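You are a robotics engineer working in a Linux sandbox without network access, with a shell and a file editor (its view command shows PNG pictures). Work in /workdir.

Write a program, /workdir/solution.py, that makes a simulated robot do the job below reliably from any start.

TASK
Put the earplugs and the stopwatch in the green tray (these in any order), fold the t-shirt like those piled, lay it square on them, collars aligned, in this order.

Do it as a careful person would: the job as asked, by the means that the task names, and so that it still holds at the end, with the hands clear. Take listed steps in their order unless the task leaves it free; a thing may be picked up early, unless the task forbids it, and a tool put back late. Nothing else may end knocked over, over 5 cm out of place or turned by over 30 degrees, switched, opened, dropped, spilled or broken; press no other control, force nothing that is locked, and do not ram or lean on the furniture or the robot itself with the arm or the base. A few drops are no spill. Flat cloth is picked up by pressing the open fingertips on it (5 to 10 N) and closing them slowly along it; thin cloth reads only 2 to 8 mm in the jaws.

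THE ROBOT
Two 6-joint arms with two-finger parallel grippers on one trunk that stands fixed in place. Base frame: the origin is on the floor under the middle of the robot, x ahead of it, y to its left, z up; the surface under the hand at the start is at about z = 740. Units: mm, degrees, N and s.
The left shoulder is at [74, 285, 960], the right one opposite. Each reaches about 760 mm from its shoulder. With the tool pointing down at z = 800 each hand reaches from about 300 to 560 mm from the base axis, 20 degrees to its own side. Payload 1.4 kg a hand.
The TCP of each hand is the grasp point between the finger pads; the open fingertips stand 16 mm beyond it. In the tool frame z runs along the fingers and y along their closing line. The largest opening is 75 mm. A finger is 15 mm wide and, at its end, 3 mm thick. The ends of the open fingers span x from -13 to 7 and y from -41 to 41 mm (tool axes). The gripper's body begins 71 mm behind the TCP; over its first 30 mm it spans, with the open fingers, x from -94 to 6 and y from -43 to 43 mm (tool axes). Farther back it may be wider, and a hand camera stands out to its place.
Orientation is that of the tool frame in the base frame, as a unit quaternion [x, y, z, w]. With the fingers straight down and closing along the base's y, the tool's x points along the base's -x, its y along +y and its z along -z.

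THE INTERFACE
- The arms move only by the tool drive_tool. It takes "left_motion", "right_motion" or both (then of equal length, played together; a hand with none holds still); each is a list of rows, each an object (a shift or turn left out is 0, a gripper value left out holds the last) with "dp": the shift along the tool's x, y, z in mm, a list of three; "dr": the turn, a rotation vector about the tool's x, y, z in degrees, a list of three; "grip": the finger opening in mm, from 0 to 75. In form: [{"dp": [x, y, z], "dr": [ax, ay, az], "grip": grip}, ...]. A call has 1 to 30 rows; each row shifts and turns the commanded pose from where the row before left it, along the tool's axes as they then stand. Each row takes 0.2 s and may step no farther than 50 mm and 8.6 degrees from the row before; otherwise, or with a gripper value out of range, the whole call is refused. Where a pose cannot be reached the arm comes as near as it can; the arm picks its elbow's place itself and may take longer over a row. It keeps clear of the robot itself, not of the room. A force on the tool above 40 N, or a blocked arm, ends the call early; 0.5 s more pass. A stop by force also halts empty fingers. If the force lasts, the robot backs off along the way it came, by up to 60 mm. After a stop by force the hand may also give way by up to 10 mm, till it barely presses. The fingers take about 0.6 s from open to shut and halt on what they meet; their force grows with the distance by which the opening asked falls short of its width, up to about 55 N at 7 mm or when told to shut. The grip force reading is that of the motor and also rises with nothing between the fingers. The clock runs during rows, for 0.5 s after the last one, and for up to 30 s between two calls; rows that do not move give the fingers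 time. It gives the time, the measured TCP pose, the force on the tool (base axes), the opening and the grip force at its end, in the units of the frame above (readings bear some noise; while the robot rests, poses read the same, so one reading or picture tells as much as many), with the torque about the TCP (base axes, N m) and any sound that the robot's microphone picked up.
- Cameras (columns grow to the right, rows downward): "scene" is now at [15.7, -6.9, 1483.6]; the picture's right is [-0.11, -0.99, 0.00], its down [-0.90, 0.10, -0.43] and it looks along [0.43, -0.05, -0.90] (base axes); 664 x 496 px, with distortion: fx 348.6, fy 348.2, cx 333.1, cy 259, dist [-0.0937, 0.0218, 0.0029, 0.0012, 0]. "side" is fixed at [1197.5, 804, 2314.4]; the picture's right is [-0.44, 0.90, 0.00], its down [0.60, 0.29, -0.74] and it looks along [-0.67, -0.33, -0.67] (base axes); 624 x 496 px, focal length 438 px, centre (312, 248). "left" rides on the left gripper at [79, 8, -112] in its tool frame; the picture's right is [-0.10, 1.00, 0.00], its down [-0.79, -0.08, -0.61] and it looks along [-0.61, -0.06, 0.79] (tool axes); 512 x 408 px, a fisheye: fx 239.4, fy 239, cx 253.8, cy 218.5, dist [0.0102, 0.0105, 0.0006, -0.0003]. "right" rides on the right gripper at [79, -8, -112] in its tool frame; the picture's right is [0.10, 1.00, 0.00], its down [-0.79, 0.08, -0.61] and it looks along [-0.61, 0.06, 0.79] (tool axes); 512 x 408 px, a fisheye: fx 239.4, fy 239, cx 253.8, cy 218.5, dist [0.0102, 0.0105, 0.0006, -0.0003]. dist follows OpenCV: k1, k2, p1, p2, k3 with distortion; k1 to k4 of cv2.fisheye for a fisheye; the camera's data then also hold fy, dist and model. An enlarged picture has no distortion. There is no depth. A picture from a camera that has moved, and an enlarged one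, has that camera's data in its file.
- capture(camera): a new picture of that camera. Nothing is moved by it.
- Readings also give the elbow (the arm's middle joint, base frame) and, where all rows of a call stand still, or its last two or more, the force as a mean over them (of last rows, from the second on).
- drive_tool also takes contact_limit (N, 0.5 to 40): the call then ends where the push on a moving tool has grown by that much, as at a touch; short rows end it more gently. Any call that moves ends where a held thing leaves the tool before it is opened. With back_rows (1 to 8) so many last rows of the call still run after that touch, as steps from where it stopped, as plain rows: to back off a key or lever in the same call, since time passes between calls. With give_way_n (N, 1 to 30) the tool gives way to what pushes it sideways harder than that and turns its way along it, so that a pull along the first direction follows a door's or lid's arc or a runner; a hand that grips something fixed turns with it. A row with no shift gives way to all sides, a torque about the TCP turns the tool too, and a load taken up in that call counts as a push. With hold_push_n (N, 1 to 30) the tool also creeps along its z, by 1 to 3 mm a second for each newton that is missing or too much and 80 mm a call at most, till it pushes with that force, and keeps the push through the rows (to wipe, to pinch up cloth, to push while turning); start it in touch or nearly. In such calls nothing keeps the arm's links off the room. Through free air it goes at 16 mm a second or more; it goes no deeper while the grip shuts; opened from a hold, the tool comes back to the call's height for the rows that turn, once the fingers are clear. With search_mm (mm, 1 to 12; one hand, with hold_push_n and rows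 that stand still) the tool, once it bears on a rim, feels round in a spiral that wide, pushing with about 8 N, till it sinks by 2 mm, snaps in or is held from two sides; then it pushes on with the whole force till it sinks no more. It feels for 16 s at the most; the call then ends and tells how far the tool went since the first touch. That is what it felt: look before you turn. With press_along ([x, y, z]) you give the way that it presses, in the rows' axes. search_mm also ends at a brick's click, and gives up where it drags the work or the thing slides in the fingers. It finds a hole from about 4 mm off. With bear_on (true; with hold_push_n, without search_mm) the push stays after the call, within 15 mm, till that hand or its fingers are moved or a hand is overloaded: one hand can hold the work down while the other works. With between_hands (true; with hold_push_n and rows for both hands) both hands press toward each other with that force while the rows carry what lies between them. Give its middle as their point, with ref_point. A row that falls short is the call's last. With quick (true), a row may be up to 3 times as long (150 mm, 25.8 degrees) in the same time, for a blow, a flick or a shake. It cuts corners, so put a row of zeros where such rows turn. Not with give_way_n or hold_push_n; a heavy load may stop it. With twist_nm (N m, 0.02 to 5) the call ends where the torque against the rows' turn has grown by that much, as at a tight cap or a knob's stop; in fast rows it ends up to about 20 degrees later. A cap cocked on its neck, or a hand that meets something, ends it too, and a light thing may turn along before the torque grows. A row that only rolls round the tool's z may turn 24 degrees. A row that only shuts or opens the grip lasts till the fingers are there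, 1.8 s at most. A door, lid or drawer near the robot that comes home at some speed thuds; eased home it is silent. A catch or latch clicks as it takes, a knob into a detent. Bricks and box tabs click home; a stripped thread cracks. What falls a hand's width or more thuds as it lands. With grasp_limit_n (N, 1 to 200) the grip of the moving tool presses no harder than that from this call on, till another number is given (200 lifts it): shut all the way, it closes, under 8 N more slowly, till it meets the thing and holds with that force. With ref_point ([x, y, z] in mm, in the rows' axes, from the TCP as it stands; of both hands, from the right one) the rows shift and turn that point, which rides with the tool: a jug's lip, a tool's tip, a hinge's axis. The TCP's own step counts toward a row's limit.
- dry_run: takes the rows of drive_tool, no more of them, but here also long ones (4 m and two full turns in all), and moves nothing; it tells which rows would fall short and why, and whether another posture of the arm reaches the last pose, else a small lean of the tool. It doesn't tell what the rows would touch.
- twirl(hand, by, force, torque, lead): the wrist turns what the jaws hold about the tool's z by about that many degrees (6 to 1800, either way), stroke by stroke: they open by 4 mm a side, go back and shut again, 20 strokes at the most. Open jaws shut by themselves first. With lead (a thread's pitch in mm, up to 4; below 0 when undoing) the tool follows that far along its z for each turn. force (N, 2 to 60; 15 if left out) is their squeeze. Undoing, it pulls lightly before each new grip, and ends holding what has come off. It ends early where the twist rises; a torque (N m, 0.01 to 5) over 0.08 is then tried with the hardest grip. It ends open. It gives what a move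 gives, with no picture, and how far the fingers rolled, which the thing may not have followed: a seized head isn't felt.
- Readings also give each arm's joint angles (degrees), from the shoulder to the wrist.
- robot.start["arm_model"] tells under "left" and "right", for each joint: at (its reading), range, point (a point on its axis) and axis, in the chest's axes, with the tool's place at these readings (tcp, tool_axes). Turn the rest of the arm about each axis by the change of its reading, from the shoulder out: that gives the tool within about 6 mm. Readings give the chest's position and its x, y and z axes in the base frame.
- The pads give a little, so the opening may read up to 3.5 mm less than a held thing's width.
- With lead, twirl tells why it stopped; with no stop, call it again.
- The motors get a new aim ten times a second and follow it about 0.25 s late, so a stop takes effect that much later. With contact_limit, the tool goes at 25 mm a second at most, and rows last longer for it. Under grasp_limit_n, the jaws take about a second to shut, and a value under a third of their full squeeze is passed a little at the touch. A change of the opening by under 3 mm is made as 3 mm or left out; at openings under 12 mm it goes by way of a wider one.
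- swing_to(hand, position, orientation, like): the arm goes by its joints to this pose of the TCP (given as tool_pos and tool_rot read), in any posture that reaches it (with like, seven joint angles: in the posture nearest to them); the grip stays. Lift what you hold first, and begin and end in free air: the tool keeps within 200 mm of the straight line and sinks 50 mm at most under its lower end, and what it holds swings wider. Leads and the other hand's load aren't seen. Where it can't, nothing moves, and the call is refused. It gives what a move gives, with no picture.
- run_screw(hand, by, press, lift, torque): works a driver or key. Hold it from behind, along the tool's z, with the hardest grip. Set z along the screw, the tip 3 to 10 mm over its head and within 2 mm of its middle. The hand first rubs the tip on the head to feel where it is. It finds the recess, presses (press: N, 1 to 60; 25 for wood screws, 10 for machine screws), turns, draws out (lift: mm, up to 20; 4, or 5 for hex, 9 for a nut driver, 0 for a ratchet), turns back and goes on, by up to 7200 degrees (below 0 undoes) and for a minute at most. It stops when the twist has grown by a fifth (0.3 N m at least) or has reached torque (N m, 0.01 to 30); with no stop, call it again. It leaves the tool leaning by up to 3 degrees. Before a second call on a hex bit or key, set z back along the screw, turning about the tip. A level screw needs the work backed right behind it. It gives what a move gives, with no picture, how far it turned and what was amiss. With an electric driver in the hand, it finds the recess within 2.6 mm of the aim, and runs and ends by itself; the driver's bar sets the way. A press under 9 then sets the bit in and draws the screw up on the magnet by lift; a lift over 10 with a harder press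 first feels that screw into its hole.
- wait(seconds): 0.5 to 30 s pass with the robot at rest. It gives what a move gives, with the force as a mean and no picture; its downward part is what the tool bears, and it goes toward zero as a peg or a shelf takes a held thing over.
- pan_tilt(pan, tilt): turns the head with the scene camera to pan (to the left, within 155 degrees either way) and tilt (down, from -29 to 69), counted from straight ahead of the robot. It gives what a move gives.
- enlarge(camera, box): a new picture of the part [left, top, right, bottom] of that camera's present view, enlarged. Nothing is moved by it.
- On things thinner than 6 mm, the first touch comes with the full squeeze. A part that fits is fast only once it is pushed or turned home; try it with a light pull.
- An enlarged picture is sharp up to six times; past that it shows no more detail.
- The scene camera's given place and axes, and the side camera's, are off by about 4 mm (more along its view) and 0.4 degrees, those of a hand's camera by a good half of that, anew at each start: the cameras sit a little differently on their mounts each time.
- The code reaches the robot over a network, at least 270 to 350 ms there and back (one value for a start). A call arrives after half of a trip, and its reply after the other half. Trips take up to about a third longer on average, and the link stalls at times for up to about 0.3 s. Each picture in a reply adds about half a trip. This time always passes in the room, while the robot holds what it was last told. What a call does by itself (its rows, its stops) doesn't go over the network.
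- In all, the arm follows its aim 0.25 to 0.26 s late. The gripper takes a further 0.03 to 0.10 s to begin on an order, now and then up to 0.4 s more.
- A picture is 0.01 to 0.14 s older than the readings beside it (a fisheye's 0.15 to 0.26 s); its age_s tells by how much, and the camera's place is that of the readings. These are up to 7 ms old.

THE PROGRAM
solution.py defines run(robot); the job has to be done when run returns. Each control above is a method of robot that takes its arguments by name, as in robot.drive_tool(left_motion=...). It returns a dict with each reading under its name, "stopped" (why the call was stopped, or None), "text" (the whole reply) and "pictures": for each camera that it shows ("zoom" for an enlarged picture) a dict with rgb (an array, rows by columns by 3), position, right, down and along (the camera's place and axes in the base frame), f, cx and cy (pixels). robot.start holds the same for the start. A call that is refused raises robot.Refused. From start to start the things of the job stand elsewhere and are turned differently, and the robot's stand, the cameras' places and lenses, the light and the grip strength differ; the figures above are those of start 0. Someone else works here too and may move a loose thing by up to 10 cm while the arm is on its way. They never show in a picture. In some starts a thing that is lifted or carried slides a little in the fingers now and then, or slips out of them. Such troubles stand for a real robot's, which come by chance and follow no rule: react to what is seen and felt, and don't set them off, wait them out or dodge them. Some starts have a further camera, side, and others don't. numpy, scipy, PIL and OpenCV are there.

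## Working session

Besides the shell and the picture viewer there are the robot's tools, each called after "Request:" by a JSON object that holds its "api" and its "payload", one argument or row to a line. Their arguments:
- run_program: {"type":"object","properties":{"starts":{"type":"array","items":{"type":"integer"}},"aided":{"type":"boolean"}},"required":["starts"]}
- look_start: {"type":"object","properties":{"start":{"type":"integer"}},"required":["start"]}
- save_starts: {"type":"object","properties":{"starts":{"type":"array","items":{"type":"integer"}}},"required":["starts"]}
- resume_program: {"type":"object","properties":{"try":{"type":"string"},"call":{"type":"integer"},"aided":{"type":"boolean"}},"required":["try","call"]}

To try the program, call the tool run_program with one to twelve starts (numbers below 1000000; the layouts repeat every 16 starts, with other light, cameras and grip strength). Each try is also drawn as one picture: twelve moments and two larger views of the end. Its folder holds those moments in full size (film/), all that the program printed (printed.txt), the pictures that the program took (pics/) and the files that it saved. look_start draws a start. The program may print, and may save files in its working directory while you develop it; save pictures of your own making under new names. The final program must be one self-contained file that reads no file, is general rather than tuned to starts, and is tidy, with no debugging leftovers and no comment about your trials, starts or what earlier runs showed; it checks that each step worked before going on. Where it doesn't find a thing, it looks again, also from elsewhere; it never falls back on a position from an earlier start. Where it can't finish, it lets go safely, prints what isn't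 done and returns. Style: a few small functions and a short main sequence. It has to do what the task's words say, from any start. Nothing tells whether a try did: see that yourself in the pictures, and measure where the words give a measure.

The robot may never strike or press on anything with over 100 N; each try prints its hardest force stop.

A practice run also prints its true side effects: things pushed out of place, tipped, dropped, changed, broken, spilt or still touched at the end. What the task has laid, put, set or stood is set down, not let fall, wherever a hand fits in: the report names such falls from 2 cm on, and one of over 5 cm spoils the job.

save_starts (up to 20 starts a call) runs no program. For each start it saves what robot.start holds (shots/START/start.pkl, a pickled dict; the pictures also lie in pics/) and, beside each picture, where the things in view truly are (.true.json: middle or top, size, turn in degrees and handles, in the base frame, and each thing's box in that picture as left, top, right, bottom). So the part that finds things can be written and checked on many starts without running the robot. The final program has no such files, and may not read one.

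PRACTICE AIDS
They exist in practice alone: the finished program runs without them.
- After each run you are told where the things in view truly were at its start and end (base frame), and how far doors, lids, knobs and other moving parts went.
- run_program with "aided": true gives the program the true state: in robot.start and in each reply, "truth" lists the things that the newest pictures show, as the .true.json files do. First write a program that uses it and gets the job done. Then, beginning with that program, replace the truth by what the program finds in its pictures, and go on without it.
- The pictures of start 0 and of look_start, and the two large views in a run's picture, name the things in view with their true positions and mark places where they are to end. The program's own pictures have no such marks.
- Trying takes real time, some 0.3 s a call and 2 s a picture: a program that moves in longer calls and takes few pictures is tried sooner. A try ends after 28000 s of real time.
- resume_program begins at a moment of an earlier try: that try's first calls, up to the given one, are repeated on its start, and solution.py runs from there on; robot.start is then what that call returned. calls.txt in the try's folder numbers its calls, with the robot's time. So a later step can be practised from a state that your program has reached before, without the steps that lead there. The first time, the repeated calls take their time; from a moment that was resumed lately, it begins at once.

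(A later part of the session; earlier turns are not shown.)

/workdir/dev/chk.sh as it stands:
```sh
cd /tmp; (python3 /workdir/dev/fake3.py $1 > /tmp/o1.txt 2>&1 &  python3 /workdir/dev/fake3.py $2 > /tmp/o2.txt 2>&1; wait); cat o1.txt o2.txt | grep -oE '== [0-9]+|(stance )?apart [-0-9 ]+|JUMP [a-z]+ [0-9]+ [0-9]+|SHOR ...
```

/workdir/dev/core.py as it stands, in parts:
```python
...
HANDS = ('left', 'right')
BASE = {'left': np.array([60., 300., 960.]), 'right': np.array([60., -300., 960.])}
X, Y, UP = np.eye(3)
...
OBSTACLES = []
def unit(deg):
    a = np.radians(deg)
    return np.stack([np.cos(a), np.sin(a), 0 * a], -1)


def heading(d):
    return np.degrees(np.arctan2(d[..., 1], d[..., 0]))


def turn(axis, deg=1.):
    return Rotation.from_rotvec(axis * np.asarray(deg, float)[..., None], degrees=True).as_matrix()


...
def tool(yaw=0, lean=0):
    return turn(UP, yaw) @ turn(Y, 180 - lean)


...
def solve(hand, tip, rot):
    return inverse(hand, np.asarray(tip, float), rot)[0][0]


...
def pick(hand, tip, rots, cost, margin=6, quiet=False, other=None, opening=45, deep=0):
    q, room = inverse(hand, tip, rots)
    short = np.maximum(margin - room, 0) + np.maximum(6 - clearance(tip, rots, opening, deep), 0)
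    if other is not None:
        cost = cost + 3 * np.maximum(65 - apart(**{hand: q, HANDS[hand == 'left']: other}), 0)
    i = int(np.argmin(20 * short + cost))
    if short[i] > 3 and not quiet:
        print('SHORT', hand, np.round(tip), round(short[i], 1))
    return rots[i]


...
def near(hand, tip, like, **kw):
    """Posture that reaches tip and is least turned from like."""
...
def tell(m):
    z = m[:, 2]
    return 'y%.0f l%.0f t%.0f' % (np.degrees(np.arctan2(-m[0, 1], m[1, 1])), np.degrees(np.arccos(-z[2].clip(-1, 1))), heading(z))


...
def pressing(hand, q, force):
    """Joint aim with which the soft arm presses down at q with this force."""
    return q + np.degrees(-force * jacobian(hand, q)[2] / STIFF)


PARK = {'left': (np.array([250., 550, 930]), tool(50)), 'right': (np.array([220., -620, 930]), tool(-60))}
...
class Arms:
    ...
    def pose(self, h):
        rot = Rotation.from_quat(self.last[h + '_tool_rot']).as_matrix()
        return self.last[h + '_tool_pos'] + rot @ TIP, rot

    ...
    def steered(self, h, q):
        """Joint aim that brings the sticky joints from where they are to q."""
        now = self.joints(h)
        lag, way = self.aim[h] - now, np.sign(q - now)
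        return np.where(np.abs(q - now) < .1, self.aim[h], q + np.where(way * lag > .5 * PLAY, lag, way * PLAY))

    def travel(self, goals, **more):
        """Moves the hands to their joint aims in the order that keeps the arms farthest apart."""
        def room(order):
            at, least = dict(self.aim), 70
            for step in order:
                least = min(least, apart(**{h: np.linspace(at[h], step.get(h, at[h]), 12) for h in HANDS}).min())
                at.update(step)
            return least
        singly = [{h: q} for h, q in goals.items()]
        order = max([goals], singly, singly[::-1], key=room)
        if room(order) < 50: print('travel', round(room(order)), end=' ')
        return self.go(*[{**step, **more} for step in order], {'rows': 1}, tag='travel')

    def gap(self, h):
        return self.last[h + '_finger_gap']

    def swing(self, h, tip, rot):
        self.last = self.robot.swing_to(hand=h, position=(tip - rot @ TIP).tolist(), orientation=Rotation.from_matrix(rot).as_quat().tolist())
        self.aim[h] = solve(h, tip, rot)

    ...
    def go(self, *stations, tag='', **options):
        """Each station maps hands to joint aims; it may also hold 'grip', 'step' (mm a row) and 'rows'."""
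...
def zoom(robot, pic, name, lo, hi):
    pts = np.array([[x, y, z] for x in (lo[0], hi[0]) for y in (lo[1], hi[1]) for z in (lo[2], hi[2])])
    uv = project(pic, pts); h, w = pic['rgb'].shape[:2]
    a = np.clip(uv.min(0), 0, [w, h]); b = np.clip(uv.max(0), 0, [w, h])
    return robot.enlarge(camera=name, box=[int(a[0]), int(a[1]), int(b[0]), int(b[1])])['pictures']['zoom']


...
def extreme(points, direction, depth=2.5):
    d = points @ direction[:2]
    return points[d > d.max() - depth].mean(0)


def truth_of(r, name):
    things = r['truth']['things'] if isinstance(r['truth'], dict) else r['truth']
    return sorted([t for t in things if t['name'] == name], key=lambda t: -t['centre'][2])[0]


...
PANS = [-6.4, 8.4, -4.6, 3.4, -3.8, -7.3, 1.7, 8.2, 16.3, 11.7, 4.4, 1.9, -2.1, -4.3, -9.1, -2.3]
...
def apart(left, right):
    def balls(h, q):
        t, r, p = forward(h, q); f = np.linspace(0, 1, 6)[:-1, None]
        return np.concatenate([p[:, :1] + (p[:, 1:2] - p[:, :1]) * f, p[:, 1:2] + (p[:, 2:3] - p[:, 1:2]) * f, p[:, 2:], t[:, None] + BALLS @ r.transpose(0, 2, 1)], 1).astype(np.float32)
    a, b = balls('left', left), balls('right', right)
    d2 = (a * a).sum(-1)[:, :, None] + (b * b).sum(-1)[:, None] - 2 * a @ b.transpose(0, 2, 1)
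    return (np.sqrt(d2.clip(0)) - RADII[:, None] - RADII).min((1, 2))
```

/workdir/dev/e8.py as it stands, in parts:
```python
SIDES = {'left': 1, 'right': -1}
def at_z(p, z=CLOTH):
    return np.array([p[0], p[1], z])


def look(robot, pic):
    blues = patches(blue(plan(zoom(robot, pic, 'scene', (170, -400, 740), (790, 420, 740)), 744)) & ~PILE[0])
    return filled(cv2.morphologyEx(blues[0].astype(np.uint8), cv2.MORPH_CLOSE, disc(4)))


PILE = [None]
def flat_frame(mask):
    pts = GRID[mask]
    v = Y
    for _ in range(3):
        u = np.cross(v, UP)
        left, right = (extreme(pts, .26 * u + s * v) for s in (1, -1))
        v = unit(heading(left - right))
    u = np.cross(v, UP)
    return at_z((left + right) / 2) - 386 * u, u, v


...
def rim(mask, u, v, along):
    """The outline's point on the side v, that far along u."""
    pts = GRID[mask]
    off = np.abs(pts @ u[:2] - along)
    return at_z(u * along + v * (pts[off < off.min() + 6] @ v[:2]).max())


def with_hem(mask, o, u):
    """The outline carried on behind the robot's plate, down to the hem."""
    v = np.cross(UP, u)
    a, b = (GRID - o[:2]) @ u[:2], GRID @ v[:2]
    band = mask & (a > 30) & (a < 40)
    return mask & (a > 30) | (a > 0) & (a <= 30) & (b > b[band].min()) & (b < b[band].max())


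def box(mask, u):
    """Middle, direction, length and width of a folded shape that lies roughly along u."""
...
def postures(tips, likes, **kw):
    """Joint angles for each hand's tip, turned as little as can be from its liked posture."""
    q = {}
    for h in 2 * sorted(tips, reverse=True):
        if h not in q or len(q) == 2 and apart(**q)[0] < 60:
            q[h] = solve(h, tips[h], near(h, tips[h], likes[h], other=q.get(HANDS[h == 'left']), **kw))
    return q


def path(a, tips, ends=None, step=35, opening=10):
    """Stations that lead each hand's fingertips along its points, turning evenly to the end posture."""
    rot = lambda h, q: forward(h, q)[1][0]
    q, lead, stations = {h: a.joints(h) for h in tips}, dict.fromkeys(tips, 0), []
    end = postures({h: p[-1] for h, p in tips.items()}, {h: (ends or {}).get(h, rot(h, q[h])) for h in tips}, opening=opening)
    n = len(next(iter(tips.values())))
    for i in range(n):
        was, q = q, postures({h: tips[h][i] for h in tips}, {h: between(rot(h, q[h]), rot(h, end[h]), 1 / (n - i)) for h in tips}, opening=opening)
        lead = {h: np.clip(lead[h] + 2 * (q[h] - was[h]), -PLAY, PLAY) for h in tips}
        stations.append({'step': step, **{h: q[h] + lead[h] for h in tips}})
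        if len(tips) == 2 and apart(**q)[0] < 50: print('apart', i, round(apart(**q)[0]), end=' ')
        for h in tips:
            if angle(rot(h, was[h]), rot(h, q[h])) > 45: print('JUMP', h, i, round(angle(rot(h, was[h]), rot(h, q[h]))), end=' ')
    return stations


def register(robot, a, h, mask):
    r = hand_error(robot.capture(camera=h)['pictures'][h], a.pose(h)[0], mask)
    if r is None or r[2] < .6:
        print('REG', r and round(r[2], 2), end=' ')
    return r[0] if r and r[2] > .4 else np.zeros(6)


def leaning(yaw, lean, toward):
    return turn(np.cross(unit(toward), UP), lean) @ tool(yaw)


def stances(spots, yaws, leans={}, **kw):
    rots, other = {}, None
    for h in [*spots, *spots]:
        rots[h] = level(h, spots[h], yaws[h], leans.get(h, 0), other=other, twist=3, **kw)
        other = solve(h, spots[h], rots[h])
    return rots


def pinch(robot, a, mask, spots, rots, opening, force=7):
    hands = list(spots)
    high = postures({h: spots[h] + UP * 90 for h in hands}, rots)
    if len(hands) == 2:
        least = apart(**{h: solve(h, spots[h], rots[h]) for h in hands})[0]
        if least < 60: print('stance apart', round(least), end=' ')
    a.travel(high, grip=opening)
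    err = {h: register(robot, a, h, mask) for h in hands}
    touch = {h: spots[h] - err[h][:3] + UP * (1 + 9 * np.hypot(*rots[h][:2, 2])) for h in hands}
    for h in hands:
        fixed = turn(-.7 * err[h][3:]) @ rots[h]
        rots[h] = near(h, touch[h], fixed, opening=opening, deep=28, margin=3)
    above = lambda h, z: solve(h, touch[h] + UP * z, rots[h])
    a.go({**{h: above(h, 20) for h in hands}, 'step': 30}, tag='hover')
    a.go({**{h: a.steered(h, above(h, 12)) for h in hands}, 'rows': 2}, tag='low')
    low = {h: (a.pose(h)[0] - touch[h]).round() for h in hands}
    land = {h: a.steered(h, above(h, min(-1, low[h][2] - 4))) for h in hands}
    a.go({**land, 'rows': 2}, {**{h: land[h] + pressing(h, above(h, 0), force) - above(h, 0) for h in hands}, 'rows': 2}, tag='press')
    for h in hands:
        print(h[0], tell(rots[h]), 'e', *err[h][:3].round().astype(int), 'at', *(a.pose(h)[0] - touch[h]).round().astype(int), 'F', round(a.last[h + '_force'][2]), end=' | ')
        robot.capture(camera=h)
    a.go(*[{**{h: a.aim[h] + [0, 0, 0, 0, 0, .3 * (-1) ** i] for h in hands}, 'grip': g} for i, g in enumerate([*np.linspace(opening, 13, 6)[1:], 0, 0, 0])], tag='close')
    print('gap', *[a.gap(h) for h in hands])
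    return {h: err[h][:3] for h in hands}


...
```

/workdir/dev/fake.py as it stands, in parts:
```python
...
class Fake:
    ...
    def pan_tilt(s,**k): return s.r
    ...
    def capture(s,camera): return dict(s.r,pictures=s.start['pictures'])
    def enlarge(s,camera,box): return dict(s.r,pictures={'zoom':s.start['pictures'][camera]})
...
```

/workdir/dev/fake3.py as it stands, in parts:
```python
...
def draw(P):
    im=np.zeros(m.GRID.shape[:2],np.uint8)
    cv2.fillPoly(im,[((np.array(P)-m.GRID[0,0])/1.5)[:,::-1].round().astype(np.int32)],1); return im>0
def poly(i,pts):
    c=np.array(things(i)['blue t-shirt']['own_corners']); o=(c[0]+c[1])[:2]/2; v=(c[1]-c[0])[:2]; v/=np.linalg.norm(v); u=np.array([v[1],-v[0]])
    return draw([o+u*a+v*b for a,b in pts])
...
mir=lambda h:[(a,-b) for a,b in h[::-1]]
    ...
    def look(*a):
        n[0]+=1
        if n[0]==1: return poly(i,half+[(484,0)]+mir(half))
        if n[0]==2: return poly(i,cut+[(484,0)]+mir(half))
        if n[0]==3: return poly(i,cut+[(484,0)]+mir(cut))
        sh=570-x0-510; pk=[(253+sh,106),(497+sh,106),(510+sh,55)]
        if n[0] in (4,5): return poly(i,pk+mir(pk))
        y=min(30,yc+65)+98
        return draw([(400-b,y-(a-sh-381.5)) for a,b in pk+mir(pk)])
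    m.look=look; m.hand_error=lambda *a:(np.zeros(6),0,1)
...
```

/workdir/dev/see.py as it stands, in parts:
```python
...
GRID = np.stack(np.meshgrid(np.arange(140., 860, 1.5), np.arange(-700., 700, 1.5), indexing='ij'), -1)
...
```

```bash
cd /workdir; grep -h "^box" runs/009_start{6,11,2}/printed.txt; sed -i 's/np.maximum(65 - apart/np.maximum(46 - apart/; s/at, least = dict(self.aim), 70/at, least = dict(self.aim), 55/; s/if room(order) < 50/if room(order) < 36/' dev/core.py
python3 - <<'E'
s=open('/workdir/dev/e8.py').read()
head=s[:s.index('def pinch(')]
head=head.replace('apart(**q)[0] < 60','apart(**q)[0] < 44').replace('apart(**q)[0] < 50','apart(**q)[0] < 36')
head=head.replace("""    band = mask & (a > 30) & (a < 40)
""","""    band = mask & (a > 30) & (a < max(40, a[mask].min() + 10))
""")
head=head.replace("return at_z((left + right) / 2) - 386 * u, u, v","return at_z((left + right) / 2) - 386 * u, u, v, np.linalg.norm(left - right) / 2")
body='''
def pinch(robot, a, mask, held, outs, rots, opening, sweep=0, force=7):
    hands = list(held)
    spots = {h: held[h] + outs[h] * opening / 2 for h in hands}
    high = postures({h: spots[h] + UP * 90 for h in hands}, rots)
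    if len(hands) == 2:
        least = apart(**{h: solve(h, spots[h], rots[h]) for h in hands})[0]
        if least < 42: print('stance apart', round(least), end=' ')
    a.travel(high, grip=opening)
    err = {h: register(robot, a, h, mask) for h in hands}
    touch = {h: spots[h] - err[h][:3] + UP * (1 + 9 * np.hypot(*rots[h][:2, 2])) for h in hands}
    for h in hands:
        fixed = turn(-.7 * err[h][3:]) @ rots[h]
        other = [solve(o, touch[o], rots[o]) for o in hands if o != h]
        rots[h] = near(h, touch[h], fixed, opening=opening, deep=28, margin=3, other=other[0] if other else None)
    above = lambda h, z: solve(h, touch[h] + UP * z, rots[h])
    a.go({**{h: above(h, 26) for h in hands}, 'step': 30}, tag='hover')
    a.go({**{h: a.steered(h, above(h, 16)) for h in hands}, 'rows': 2}, tag='low')
    low = {h: (a.pose(h)[0] - touch[h]).round() for h in hands}
    land = {h: a.steered(h, above(h, min(-1, low[h][2] - 4))) for h in hands}
    a.go({**land, 'rows': 2}, {**{h: land[h] + pressing(h, above(h, 0), force) - above(h, 0) for h in hands}, 'rows': 2}, tag='press')
    for h in hands:
        print(h[0], tell(rots[h]), 'e', *err[h][:3].round().astype(int), 'at', *(a.pose(h)[0] - touch[h]).round().astype(int), 'F', round(a.last[h + '_force'][2]), end=' | ')
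        robot.capture(camera=h)
    inward = {h: solve(h, touch[h] - outs[h] * sweep * opening / 2, rots[h]) - above(h, 0) for h in hands}
    a.go(*[{**{h: a.aim[h] + inward[h] * (1 - g / opening) + [0, 0, 0, 0, 0, .3 * (-1) ** i] for h in hands}, 'grip': g} for i, g in enumerate([*np.linspace(opening, 13, 6)[1:], 0, 0, 0])], tag='close')
    print('gap', *[a.gap(h) for h in hands], end=' ')
    return {h: err[h][:3] for h in hands}


def straddle(held, outs, opening, leans={}, yaws=None):
    spots = {h: held[h] + outs[h] * opening / 2 for h in held}
    return stances(spots, yaws or {h: heading(outs[h]) - 90 for h in held}, leans, either=not yaws)


def release(robot, a, tips, opening=35, away={}, rise=10):
    hands = list(tips)
    print('end', *[' '.join(map(str, (tell(a.pose(h)[1]), *(a.pose(h)[0] - tips[h][-1]).round().astype(int), a.gap(h), '|'))) for h in hands])
    poses = {h: a.pose(h) for h in hands}
    a.go({**{h: a.aim[h] + [0, 0, 0, 0, 0, .5] for h in hands}, 'grip': opening, 'rows': 3},
         *path(a, {h: [p + UP * rise + away.get(h, 0), p + away.get(h, 0) + UP * 90] for h, (p, r) in poses.items()}, opening=opening), tag='away')
    a.travel({h: solve(h, *PARK[h]) for h in hands})


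def arc(start, end, height, n=8):
    t = np.radians(np.linspace(0, 180, n + 1)[1:])[:, None]
    return start + (end - start) * (1 - np.cos(t)) / 2 + UP * height * np.sin(t)


def peek(robot, p):
    if 'side' in robot.start['pictures']:
        zoom(robot, robot.start['pictures']['side'], 'side', p - 170, p + 170)


def fold_sleeve(robot, a, mask, h, o, u, span, P):
    s, opening = SIDES[h], 40
    w = s * np.cross(UP, u)
    out = unit(heading(w) + 28 * s)
    tip = at_z(extreme(GRID[mask], .26 * u + w))
    held = tip + s * np.cross(UP, out) * 24 - out * 24
    err = pinch(robot, a, with_hem(mask, o, u), {h: held}, {h: out}, straddle({h: held}, {h: out}, opening), opening)[h]
    d = (held - tip) @ w + span - P['fold']
    tips = {h: arc(held + out * opening / 2, held - w * (2 * d - 5) + u * P['du'] + UP * 18, P['high'] * d - 9) - err}
    a.go(*path(a, tips, {h: turn(UP, -45 * s) @ a.pose(h)[1]}), tag='flap')
    release(robot, a, tips, rise=25)


def pair(way, across, err):
    return {h: np.array(way) + s * across - err[h] for h, s in SIDES.items()}


def fold_hem(robot, a, mask, pic, P):
    c, u, length, width = box(mask, X)
    v, opening = np.cross(UP, u), 46
    o = c + u * (length / 2 - 510)
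    inset = max(24, (P['x'] - o[0]) / u[0] + abs(v[0]) * 100)
    outs = {h: s * v for h, s in SIDES.items()}
    held = {h: rim(mask, u, outs[h], o @ u + inset) - outs[h] * 26 for h in HANDS}
    print('inset', round(inset), end=' ')
    err = pinch(robot, a, with_hem(mask, o, u), held, outs, straddle(held, outs, opening, yaws=dict.fromkeys(HANDS, heading(u))), opening, P['sweep'])
    mid, across = (held['left'] + held['right']) / 2, (held['left'] - held['right']) / 2 + 5 * v
    top = mid + u * (240 - mid[0])
    a.go(*path(a, pair([mid + UP * 20] + [mid + (top - mid) * f + UP * P['lift'] * f for f in (.3, .55, .8, 1)], across, err), None, 40), tag='lift')
    seen = GRID[look(robot, pic)]
    seen = seen[np.abs((seen - mid[:2]) @ v[:2]) < 75]
    far = (seen @ u[:2]).max()
    end = mid + u * (far - P['short'] - mid @ u)
    half = (510 - inset - P['short']) / 2
    print('far', round(far), end=' ')
    tips = pair([end + (u * x + UP * z) * half for x, z in ((-1.1, .98), (-.9, .87), (-.65, .71), (-.4, .5), (-.18, .28), (0, .1))], across, err)
    a.go(*path(a, tips, dict.fromkeys(HANDS, tool(heading(u))), 35), tag='hem')
    release(robot, a, tips, 35, {h: u * 15 + outs[h] * 10 for h in HANDS})


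def turn_over(robot, a, mask, P):
    c, u, length, width = box(mask, X)
    v, opening = np.cross(UP, u), P['bite'] + 22
    outs = dict.fromkeys(HANDS, v)
    held = {h: rim(mask, u, v, c @ u + along) - v * P['bite'] for h, along in (('left', length / 2 - 50), ('right', 24 - length / 2))}
    err = pinch(robot, a, mask, held, outs, straddle(held, outs, opening), opening)
    mid, across = (held['left'] + held['right']) / 2, (held['left'] - held['right']) / 2 + 3 * u
    hang = (mid - c) @ v + width / 2
    hinge = mid + v * (115 - mid[1])
    up = lambda y, z: hinge + (v * y + UP * z) * hang
    if P['flip'] == 'roll':
        first = [mid + (up(.8, .5) - mid) * f + UP * 15 * (f < 1) for f in (.2, .5, .75, 1)]
        second = [up(*p) for p in ((.5, .55), (.2, .6), (-.15, .6), (-.5, .55), (-.8, .42), (-1.05, .25), (-1.2, .12))]
    else:
        top = P['flip']
        first = [mid + (up(.1, top) - mid) * [f, f, g] for f, g in ((0, .12), (.3, .4), (.65, .72), (1, 1))]
        second = [up(*p) for p in ((-.15, top - .04), (-.4, .88), (-.62, .7), (-.8, .5), (-.93, .3), (-1.03, .12))]
    mids = {'left': leaning(-10, 20, -20), 'right': leaning(165, 35, 20)}
    ends = {'left': leaning(-10, 20, -20), 'right': leaning(155, 35, 50)}
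    a.go(*path(a, pair([mid + v * 15 + UP * 15] + first + second[:1], across, err), mids, 35), tag='rise')
    peek(robot, hinge + UP * 100)
    tips = pair(second[1:], across, err)
    a.go(*path(a, tips, ends, 35), tag='flip')
    release(robot, a, tips, 40, dict.fromkeys(HANDS, -v * P['brush']), 10 if P['brush'] else 25)


def lay_on_pile(robot, a, mask, goal, to, P):
    c, u, length, width = box(mask, X)
    v, opening = np.cross(UP, u), P['bite'] + 22
    outs = {h: s * v for h, s in SIDES.items()}
    held = {h: rim(mask, u, outs[h], c @ u + length / 2 - 47) - outs[h] * P['bite'] for h in HANDS}
    err = pinch(robot, a, mask, held, outs, straddle(held, outs, opening, yaws=dict.fromkeys(HANDS, heading(u))), opening, P['sweep'])
    mid, half = (held['left'] + held['right']) / 2, (held['left'] - held['right']) @ v / 2 + 5
    hang = length - 47
    last = np.cross(UP, to)
    end = goal + to * (hang - length / 2) + last * ((mid - c) @ v)
    def tips(way):
        out = {h: np.array([p + s * w * half for p, w in way]) for h, s in SIDES.items()}
        for i, p in enumerate(out['left']):
            back = to * max(0, np.linalg.norm((p - BASE['left'])[:2]) - 752) / .45
            out['left'][i] -= back; out['right'][i] -= back
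        return {h: out[h] - err[h] for h in HANDS}
    up = [(mid - u * hang * x + UP * (hang * z + 20), v) for x, z in ((0, 0), (.12, .3), (.3, .58), (.5, .82), (.6, 1.05))]
    start = end - to * (hang + 4) + UP * (hang + 25)
    start += to * max(0, 188 + half * abs(last[0]) - start[0])
    over = [(up[-1][0] + (start - up[-1][0]) * f + UP * 25 * (f < 1), unit(heading(v) + (heading(last) - heading(v)) * f)) for f in (.2, .4, .6, .8, 1)]
    down = [(end - to * hang * x + UP * (hang * z + 20), last) for x, z in ((.9, .9), (.74, .76), (.55, .6), (.36, .41), (.17, .2), (0, 0))]
    yaw = heading(to)
    a.go(*path(a, tips(up), None, 40), tag='lift')
    peek(robot, up[-1][0] - UP * 100)
    a.go(*path(a, tips(over), {'left': leaning(yaw - 15, 45, -85), 'right': leaning(yaw, 15, 20)}, 40), {'rows': 1}, tag='carry')
    print('over', *[' '.join(map(str, (tell(a.pose(h)[1]), *(a.pose(h)[0] - tips(over)[h][-1]).round().astype(int), a.gap(h), '|'))) for h in HANDS], end=' ')
    a.go(*path(a, tips(down), {'left': leaning(yaw - 10, 45, -70), 'right': leaning(yaw, 25, 70)}, 30), tag='lay')
    robot.enlarge(camera='scene', box=[380, 60, 660, 340])
    release(robot, a, tips(down), 36, {h: s * last * 15 for h, s in SIDES.items()})


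def work(robot):
    a = Arms(robot)
    k = PANS.index(robot.start['head pan, tilt'][0])
    pile = truth_of(robot.start, 'folded blue t-shirt')
    pu = unit(pile['yaw'] + 90)
    d = GRID - pile['centre'][:2]
    PILE[0] = (np.abs(d @ pu[:2]) < 150) & (d @ np.cross(UP, pu)[:2] < 112)
    OBSTACLES.append((np.array(pile['centre'][:2]), np.array([130, 120]), 785))
    i = [0, 4, 9, 2, 7, 3, 13, 12, 6, 5, 15, 11].index(k)
    P = {'fold': (99, 103)[i // 6], 'du': (9, 15)[i % 2], 'high': (.5, .6)[i // 2 % 2], 'x': (222, 228)[i // 3 % 2], 'sweep': (0, .8)[(i + i // 2) % 2],
         'lift': 240, 'short': (40, 30)[i // 4 % 2], 'bite': (24, 30)[(i + i // 4) % 2], 'flip': (1.12, .97, 'roll')[(i + i // 3) % 3], 'brush': (0, 35)[i // 2 % 2]}
    print(*[f'{k}={v}' for k, v in P.items()])
    for h in HANDS:
        a.swing(h, *PARK[h])
    robot.pan_tilt(pan=0, tilt=62)
    pic = robot.capture(camera='scene')['pictures']['scene']
    mask = look(robot, pic)
    o, u, v, span = flat_frame(mask)
    fold_sleeve(robot, a, mask, 'left', o, u, span, P)
    fold_sleeve(robot, a, look(robot, pic), 'right', o, u, span, P)
    fold_hem(robot, a, look(robot, pic), pic, P)
    turn_over(robot, a, look(robot, pic), P)
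    lay_on_pile(robot, a, look(robot, pic), at_z(pile['centre'], 783), pu, P)
    c = np.array(pile['centre'])
    zoom(robot, pic, 'scene', c - [170, 170, 30], c + [170, 170, 30])


def run(robot):
    try:
        work(robot)
    except Exception:
        import traceback
        print('Error', traceback.format_exc()[-300:])
'''
open('/workdir/dev/e9.py','w').write(head+body)
f=open('/workdir/dev/fake3.py').read()
f=f.replace("sh=570-x0-510","sh=580-x0-510").replace("""        y=min(30,yc+65)+98
        return draw([(400-b,y-(a-sh-381.5)) for a,b in pk+mir(pk)])""","""        return poly(i,[(a,b+5-yc) for a,b in pk+mir(pk)])""")
open('/workdir/dev/fake3.py','w').write(f)
E
cat dev/core.py dev/see.py dev/e9.py > solution.py; time sh dev/chk.sh "0 4 9 2 7 3" "13 12 6 5 15 11"; head -12 /tmp/o1.txt | cut -c1-260
```

```text
box 0 w 205 l 475 taper 0.9 stray 6 20
box 4 w 226 l 233 taper -2.7 stray 10 20
box -47 w 173 l 324 taper -15.2 stray 15 77
box 1 w 189 l 487 taper -4.1 stray 7 13
box 4 w 213 l 246 taper 5.0 stray 6 3
box -48 w 167 l 312 taper 12.3 stray 65 56
box 2 w 205 l 477 taper -4.7 stray 3 11
box -4 w 264 l 225 taper 23.7 stray 5 11
box -92 w 241 l 212 taper 12.5 stray 10 14

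== 0 gap gap gap far gap gap T 136 
== 4 gap gap gap far gap gap T 133 
== 9 gap gap gap far gap JUMP right 5 47 gap T 132 
== 2 gap gap gap far gap gap T 136 
== 7 gap gap gap far gap gap T 134 
== 3 gap gap gap far gap gap T 130 
== 13 gap gap gap far gap gap T 137 
== 12 gap gap gap far gap gap T 135 
== 6 gap gap gap far gap gap T 130 
== 5 gap gap gap far gap gap T 135 
== 15 gap gap gap far gap gap T 130 
== 11 gap gap gap far stance apart 40  gap JUMP right 5 46 gap T 133
== 0
fold=99 du=9 high=0.5 x=222 sweep=0 lift=240 short=40 bite=24 flip=1.12 brush=0
l y30 l14 t30 e 0 0 0 at -20 4 -35 F 0 | gap 4 end y-18 l39 t-29 -6 -4 -14 4 |
r y-26 l16 t-26 e 0 0 0 at -23 1 -37 F -1 | gap 4 end y21 l23 t20 1 8 -6 4 |
box 2 w 210 l 511 taper -0.0 stray 1 1
inset 41 l y2 l22 t-178 e 0 0 0 at 14 -1 -25 F 0 | r y2 l20 t-178 e 0 0 0 at 21 4 -20 F -1 | gap 4 4 far 578 end y2 l17 t-24 8 4 -6 4 | y1 l5 t17 -3 -8 -6 4 |
box 2 w 213 l 259 taper 0.4 stray 1 1
l y2 l28 t2 e 0 0 0 at -24 12 -40 F 0 | r y174 l34 t-6 e 0 0 0 at -20 -16 -38 F -1 | gap 4 4 end y-11 l29 t-23 2 -5 -6 4 | y156 l34 t49 -5 -5 -8 4 |
box 2 w 212 l 259 taper 0.3 stray 1 1
l y2 l16 t2 e 0 0 0 at -22 8 -37 F 0 | r y2 l18 t2 e 0 0 0 at -23 -9 -39 F -1 | gap 4 4 over y-43 l72 t-107 -6 -4 -2 4 | y-0 l16 t-2 0 0 -1 4 | end y-30 l64 t-62 9 2 -4 4 | y2 l26 t72 1 7 -3 4 |
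T 136
== 4
real	0m54.810s
user	1m42.293s
sys	0m3.550s
```

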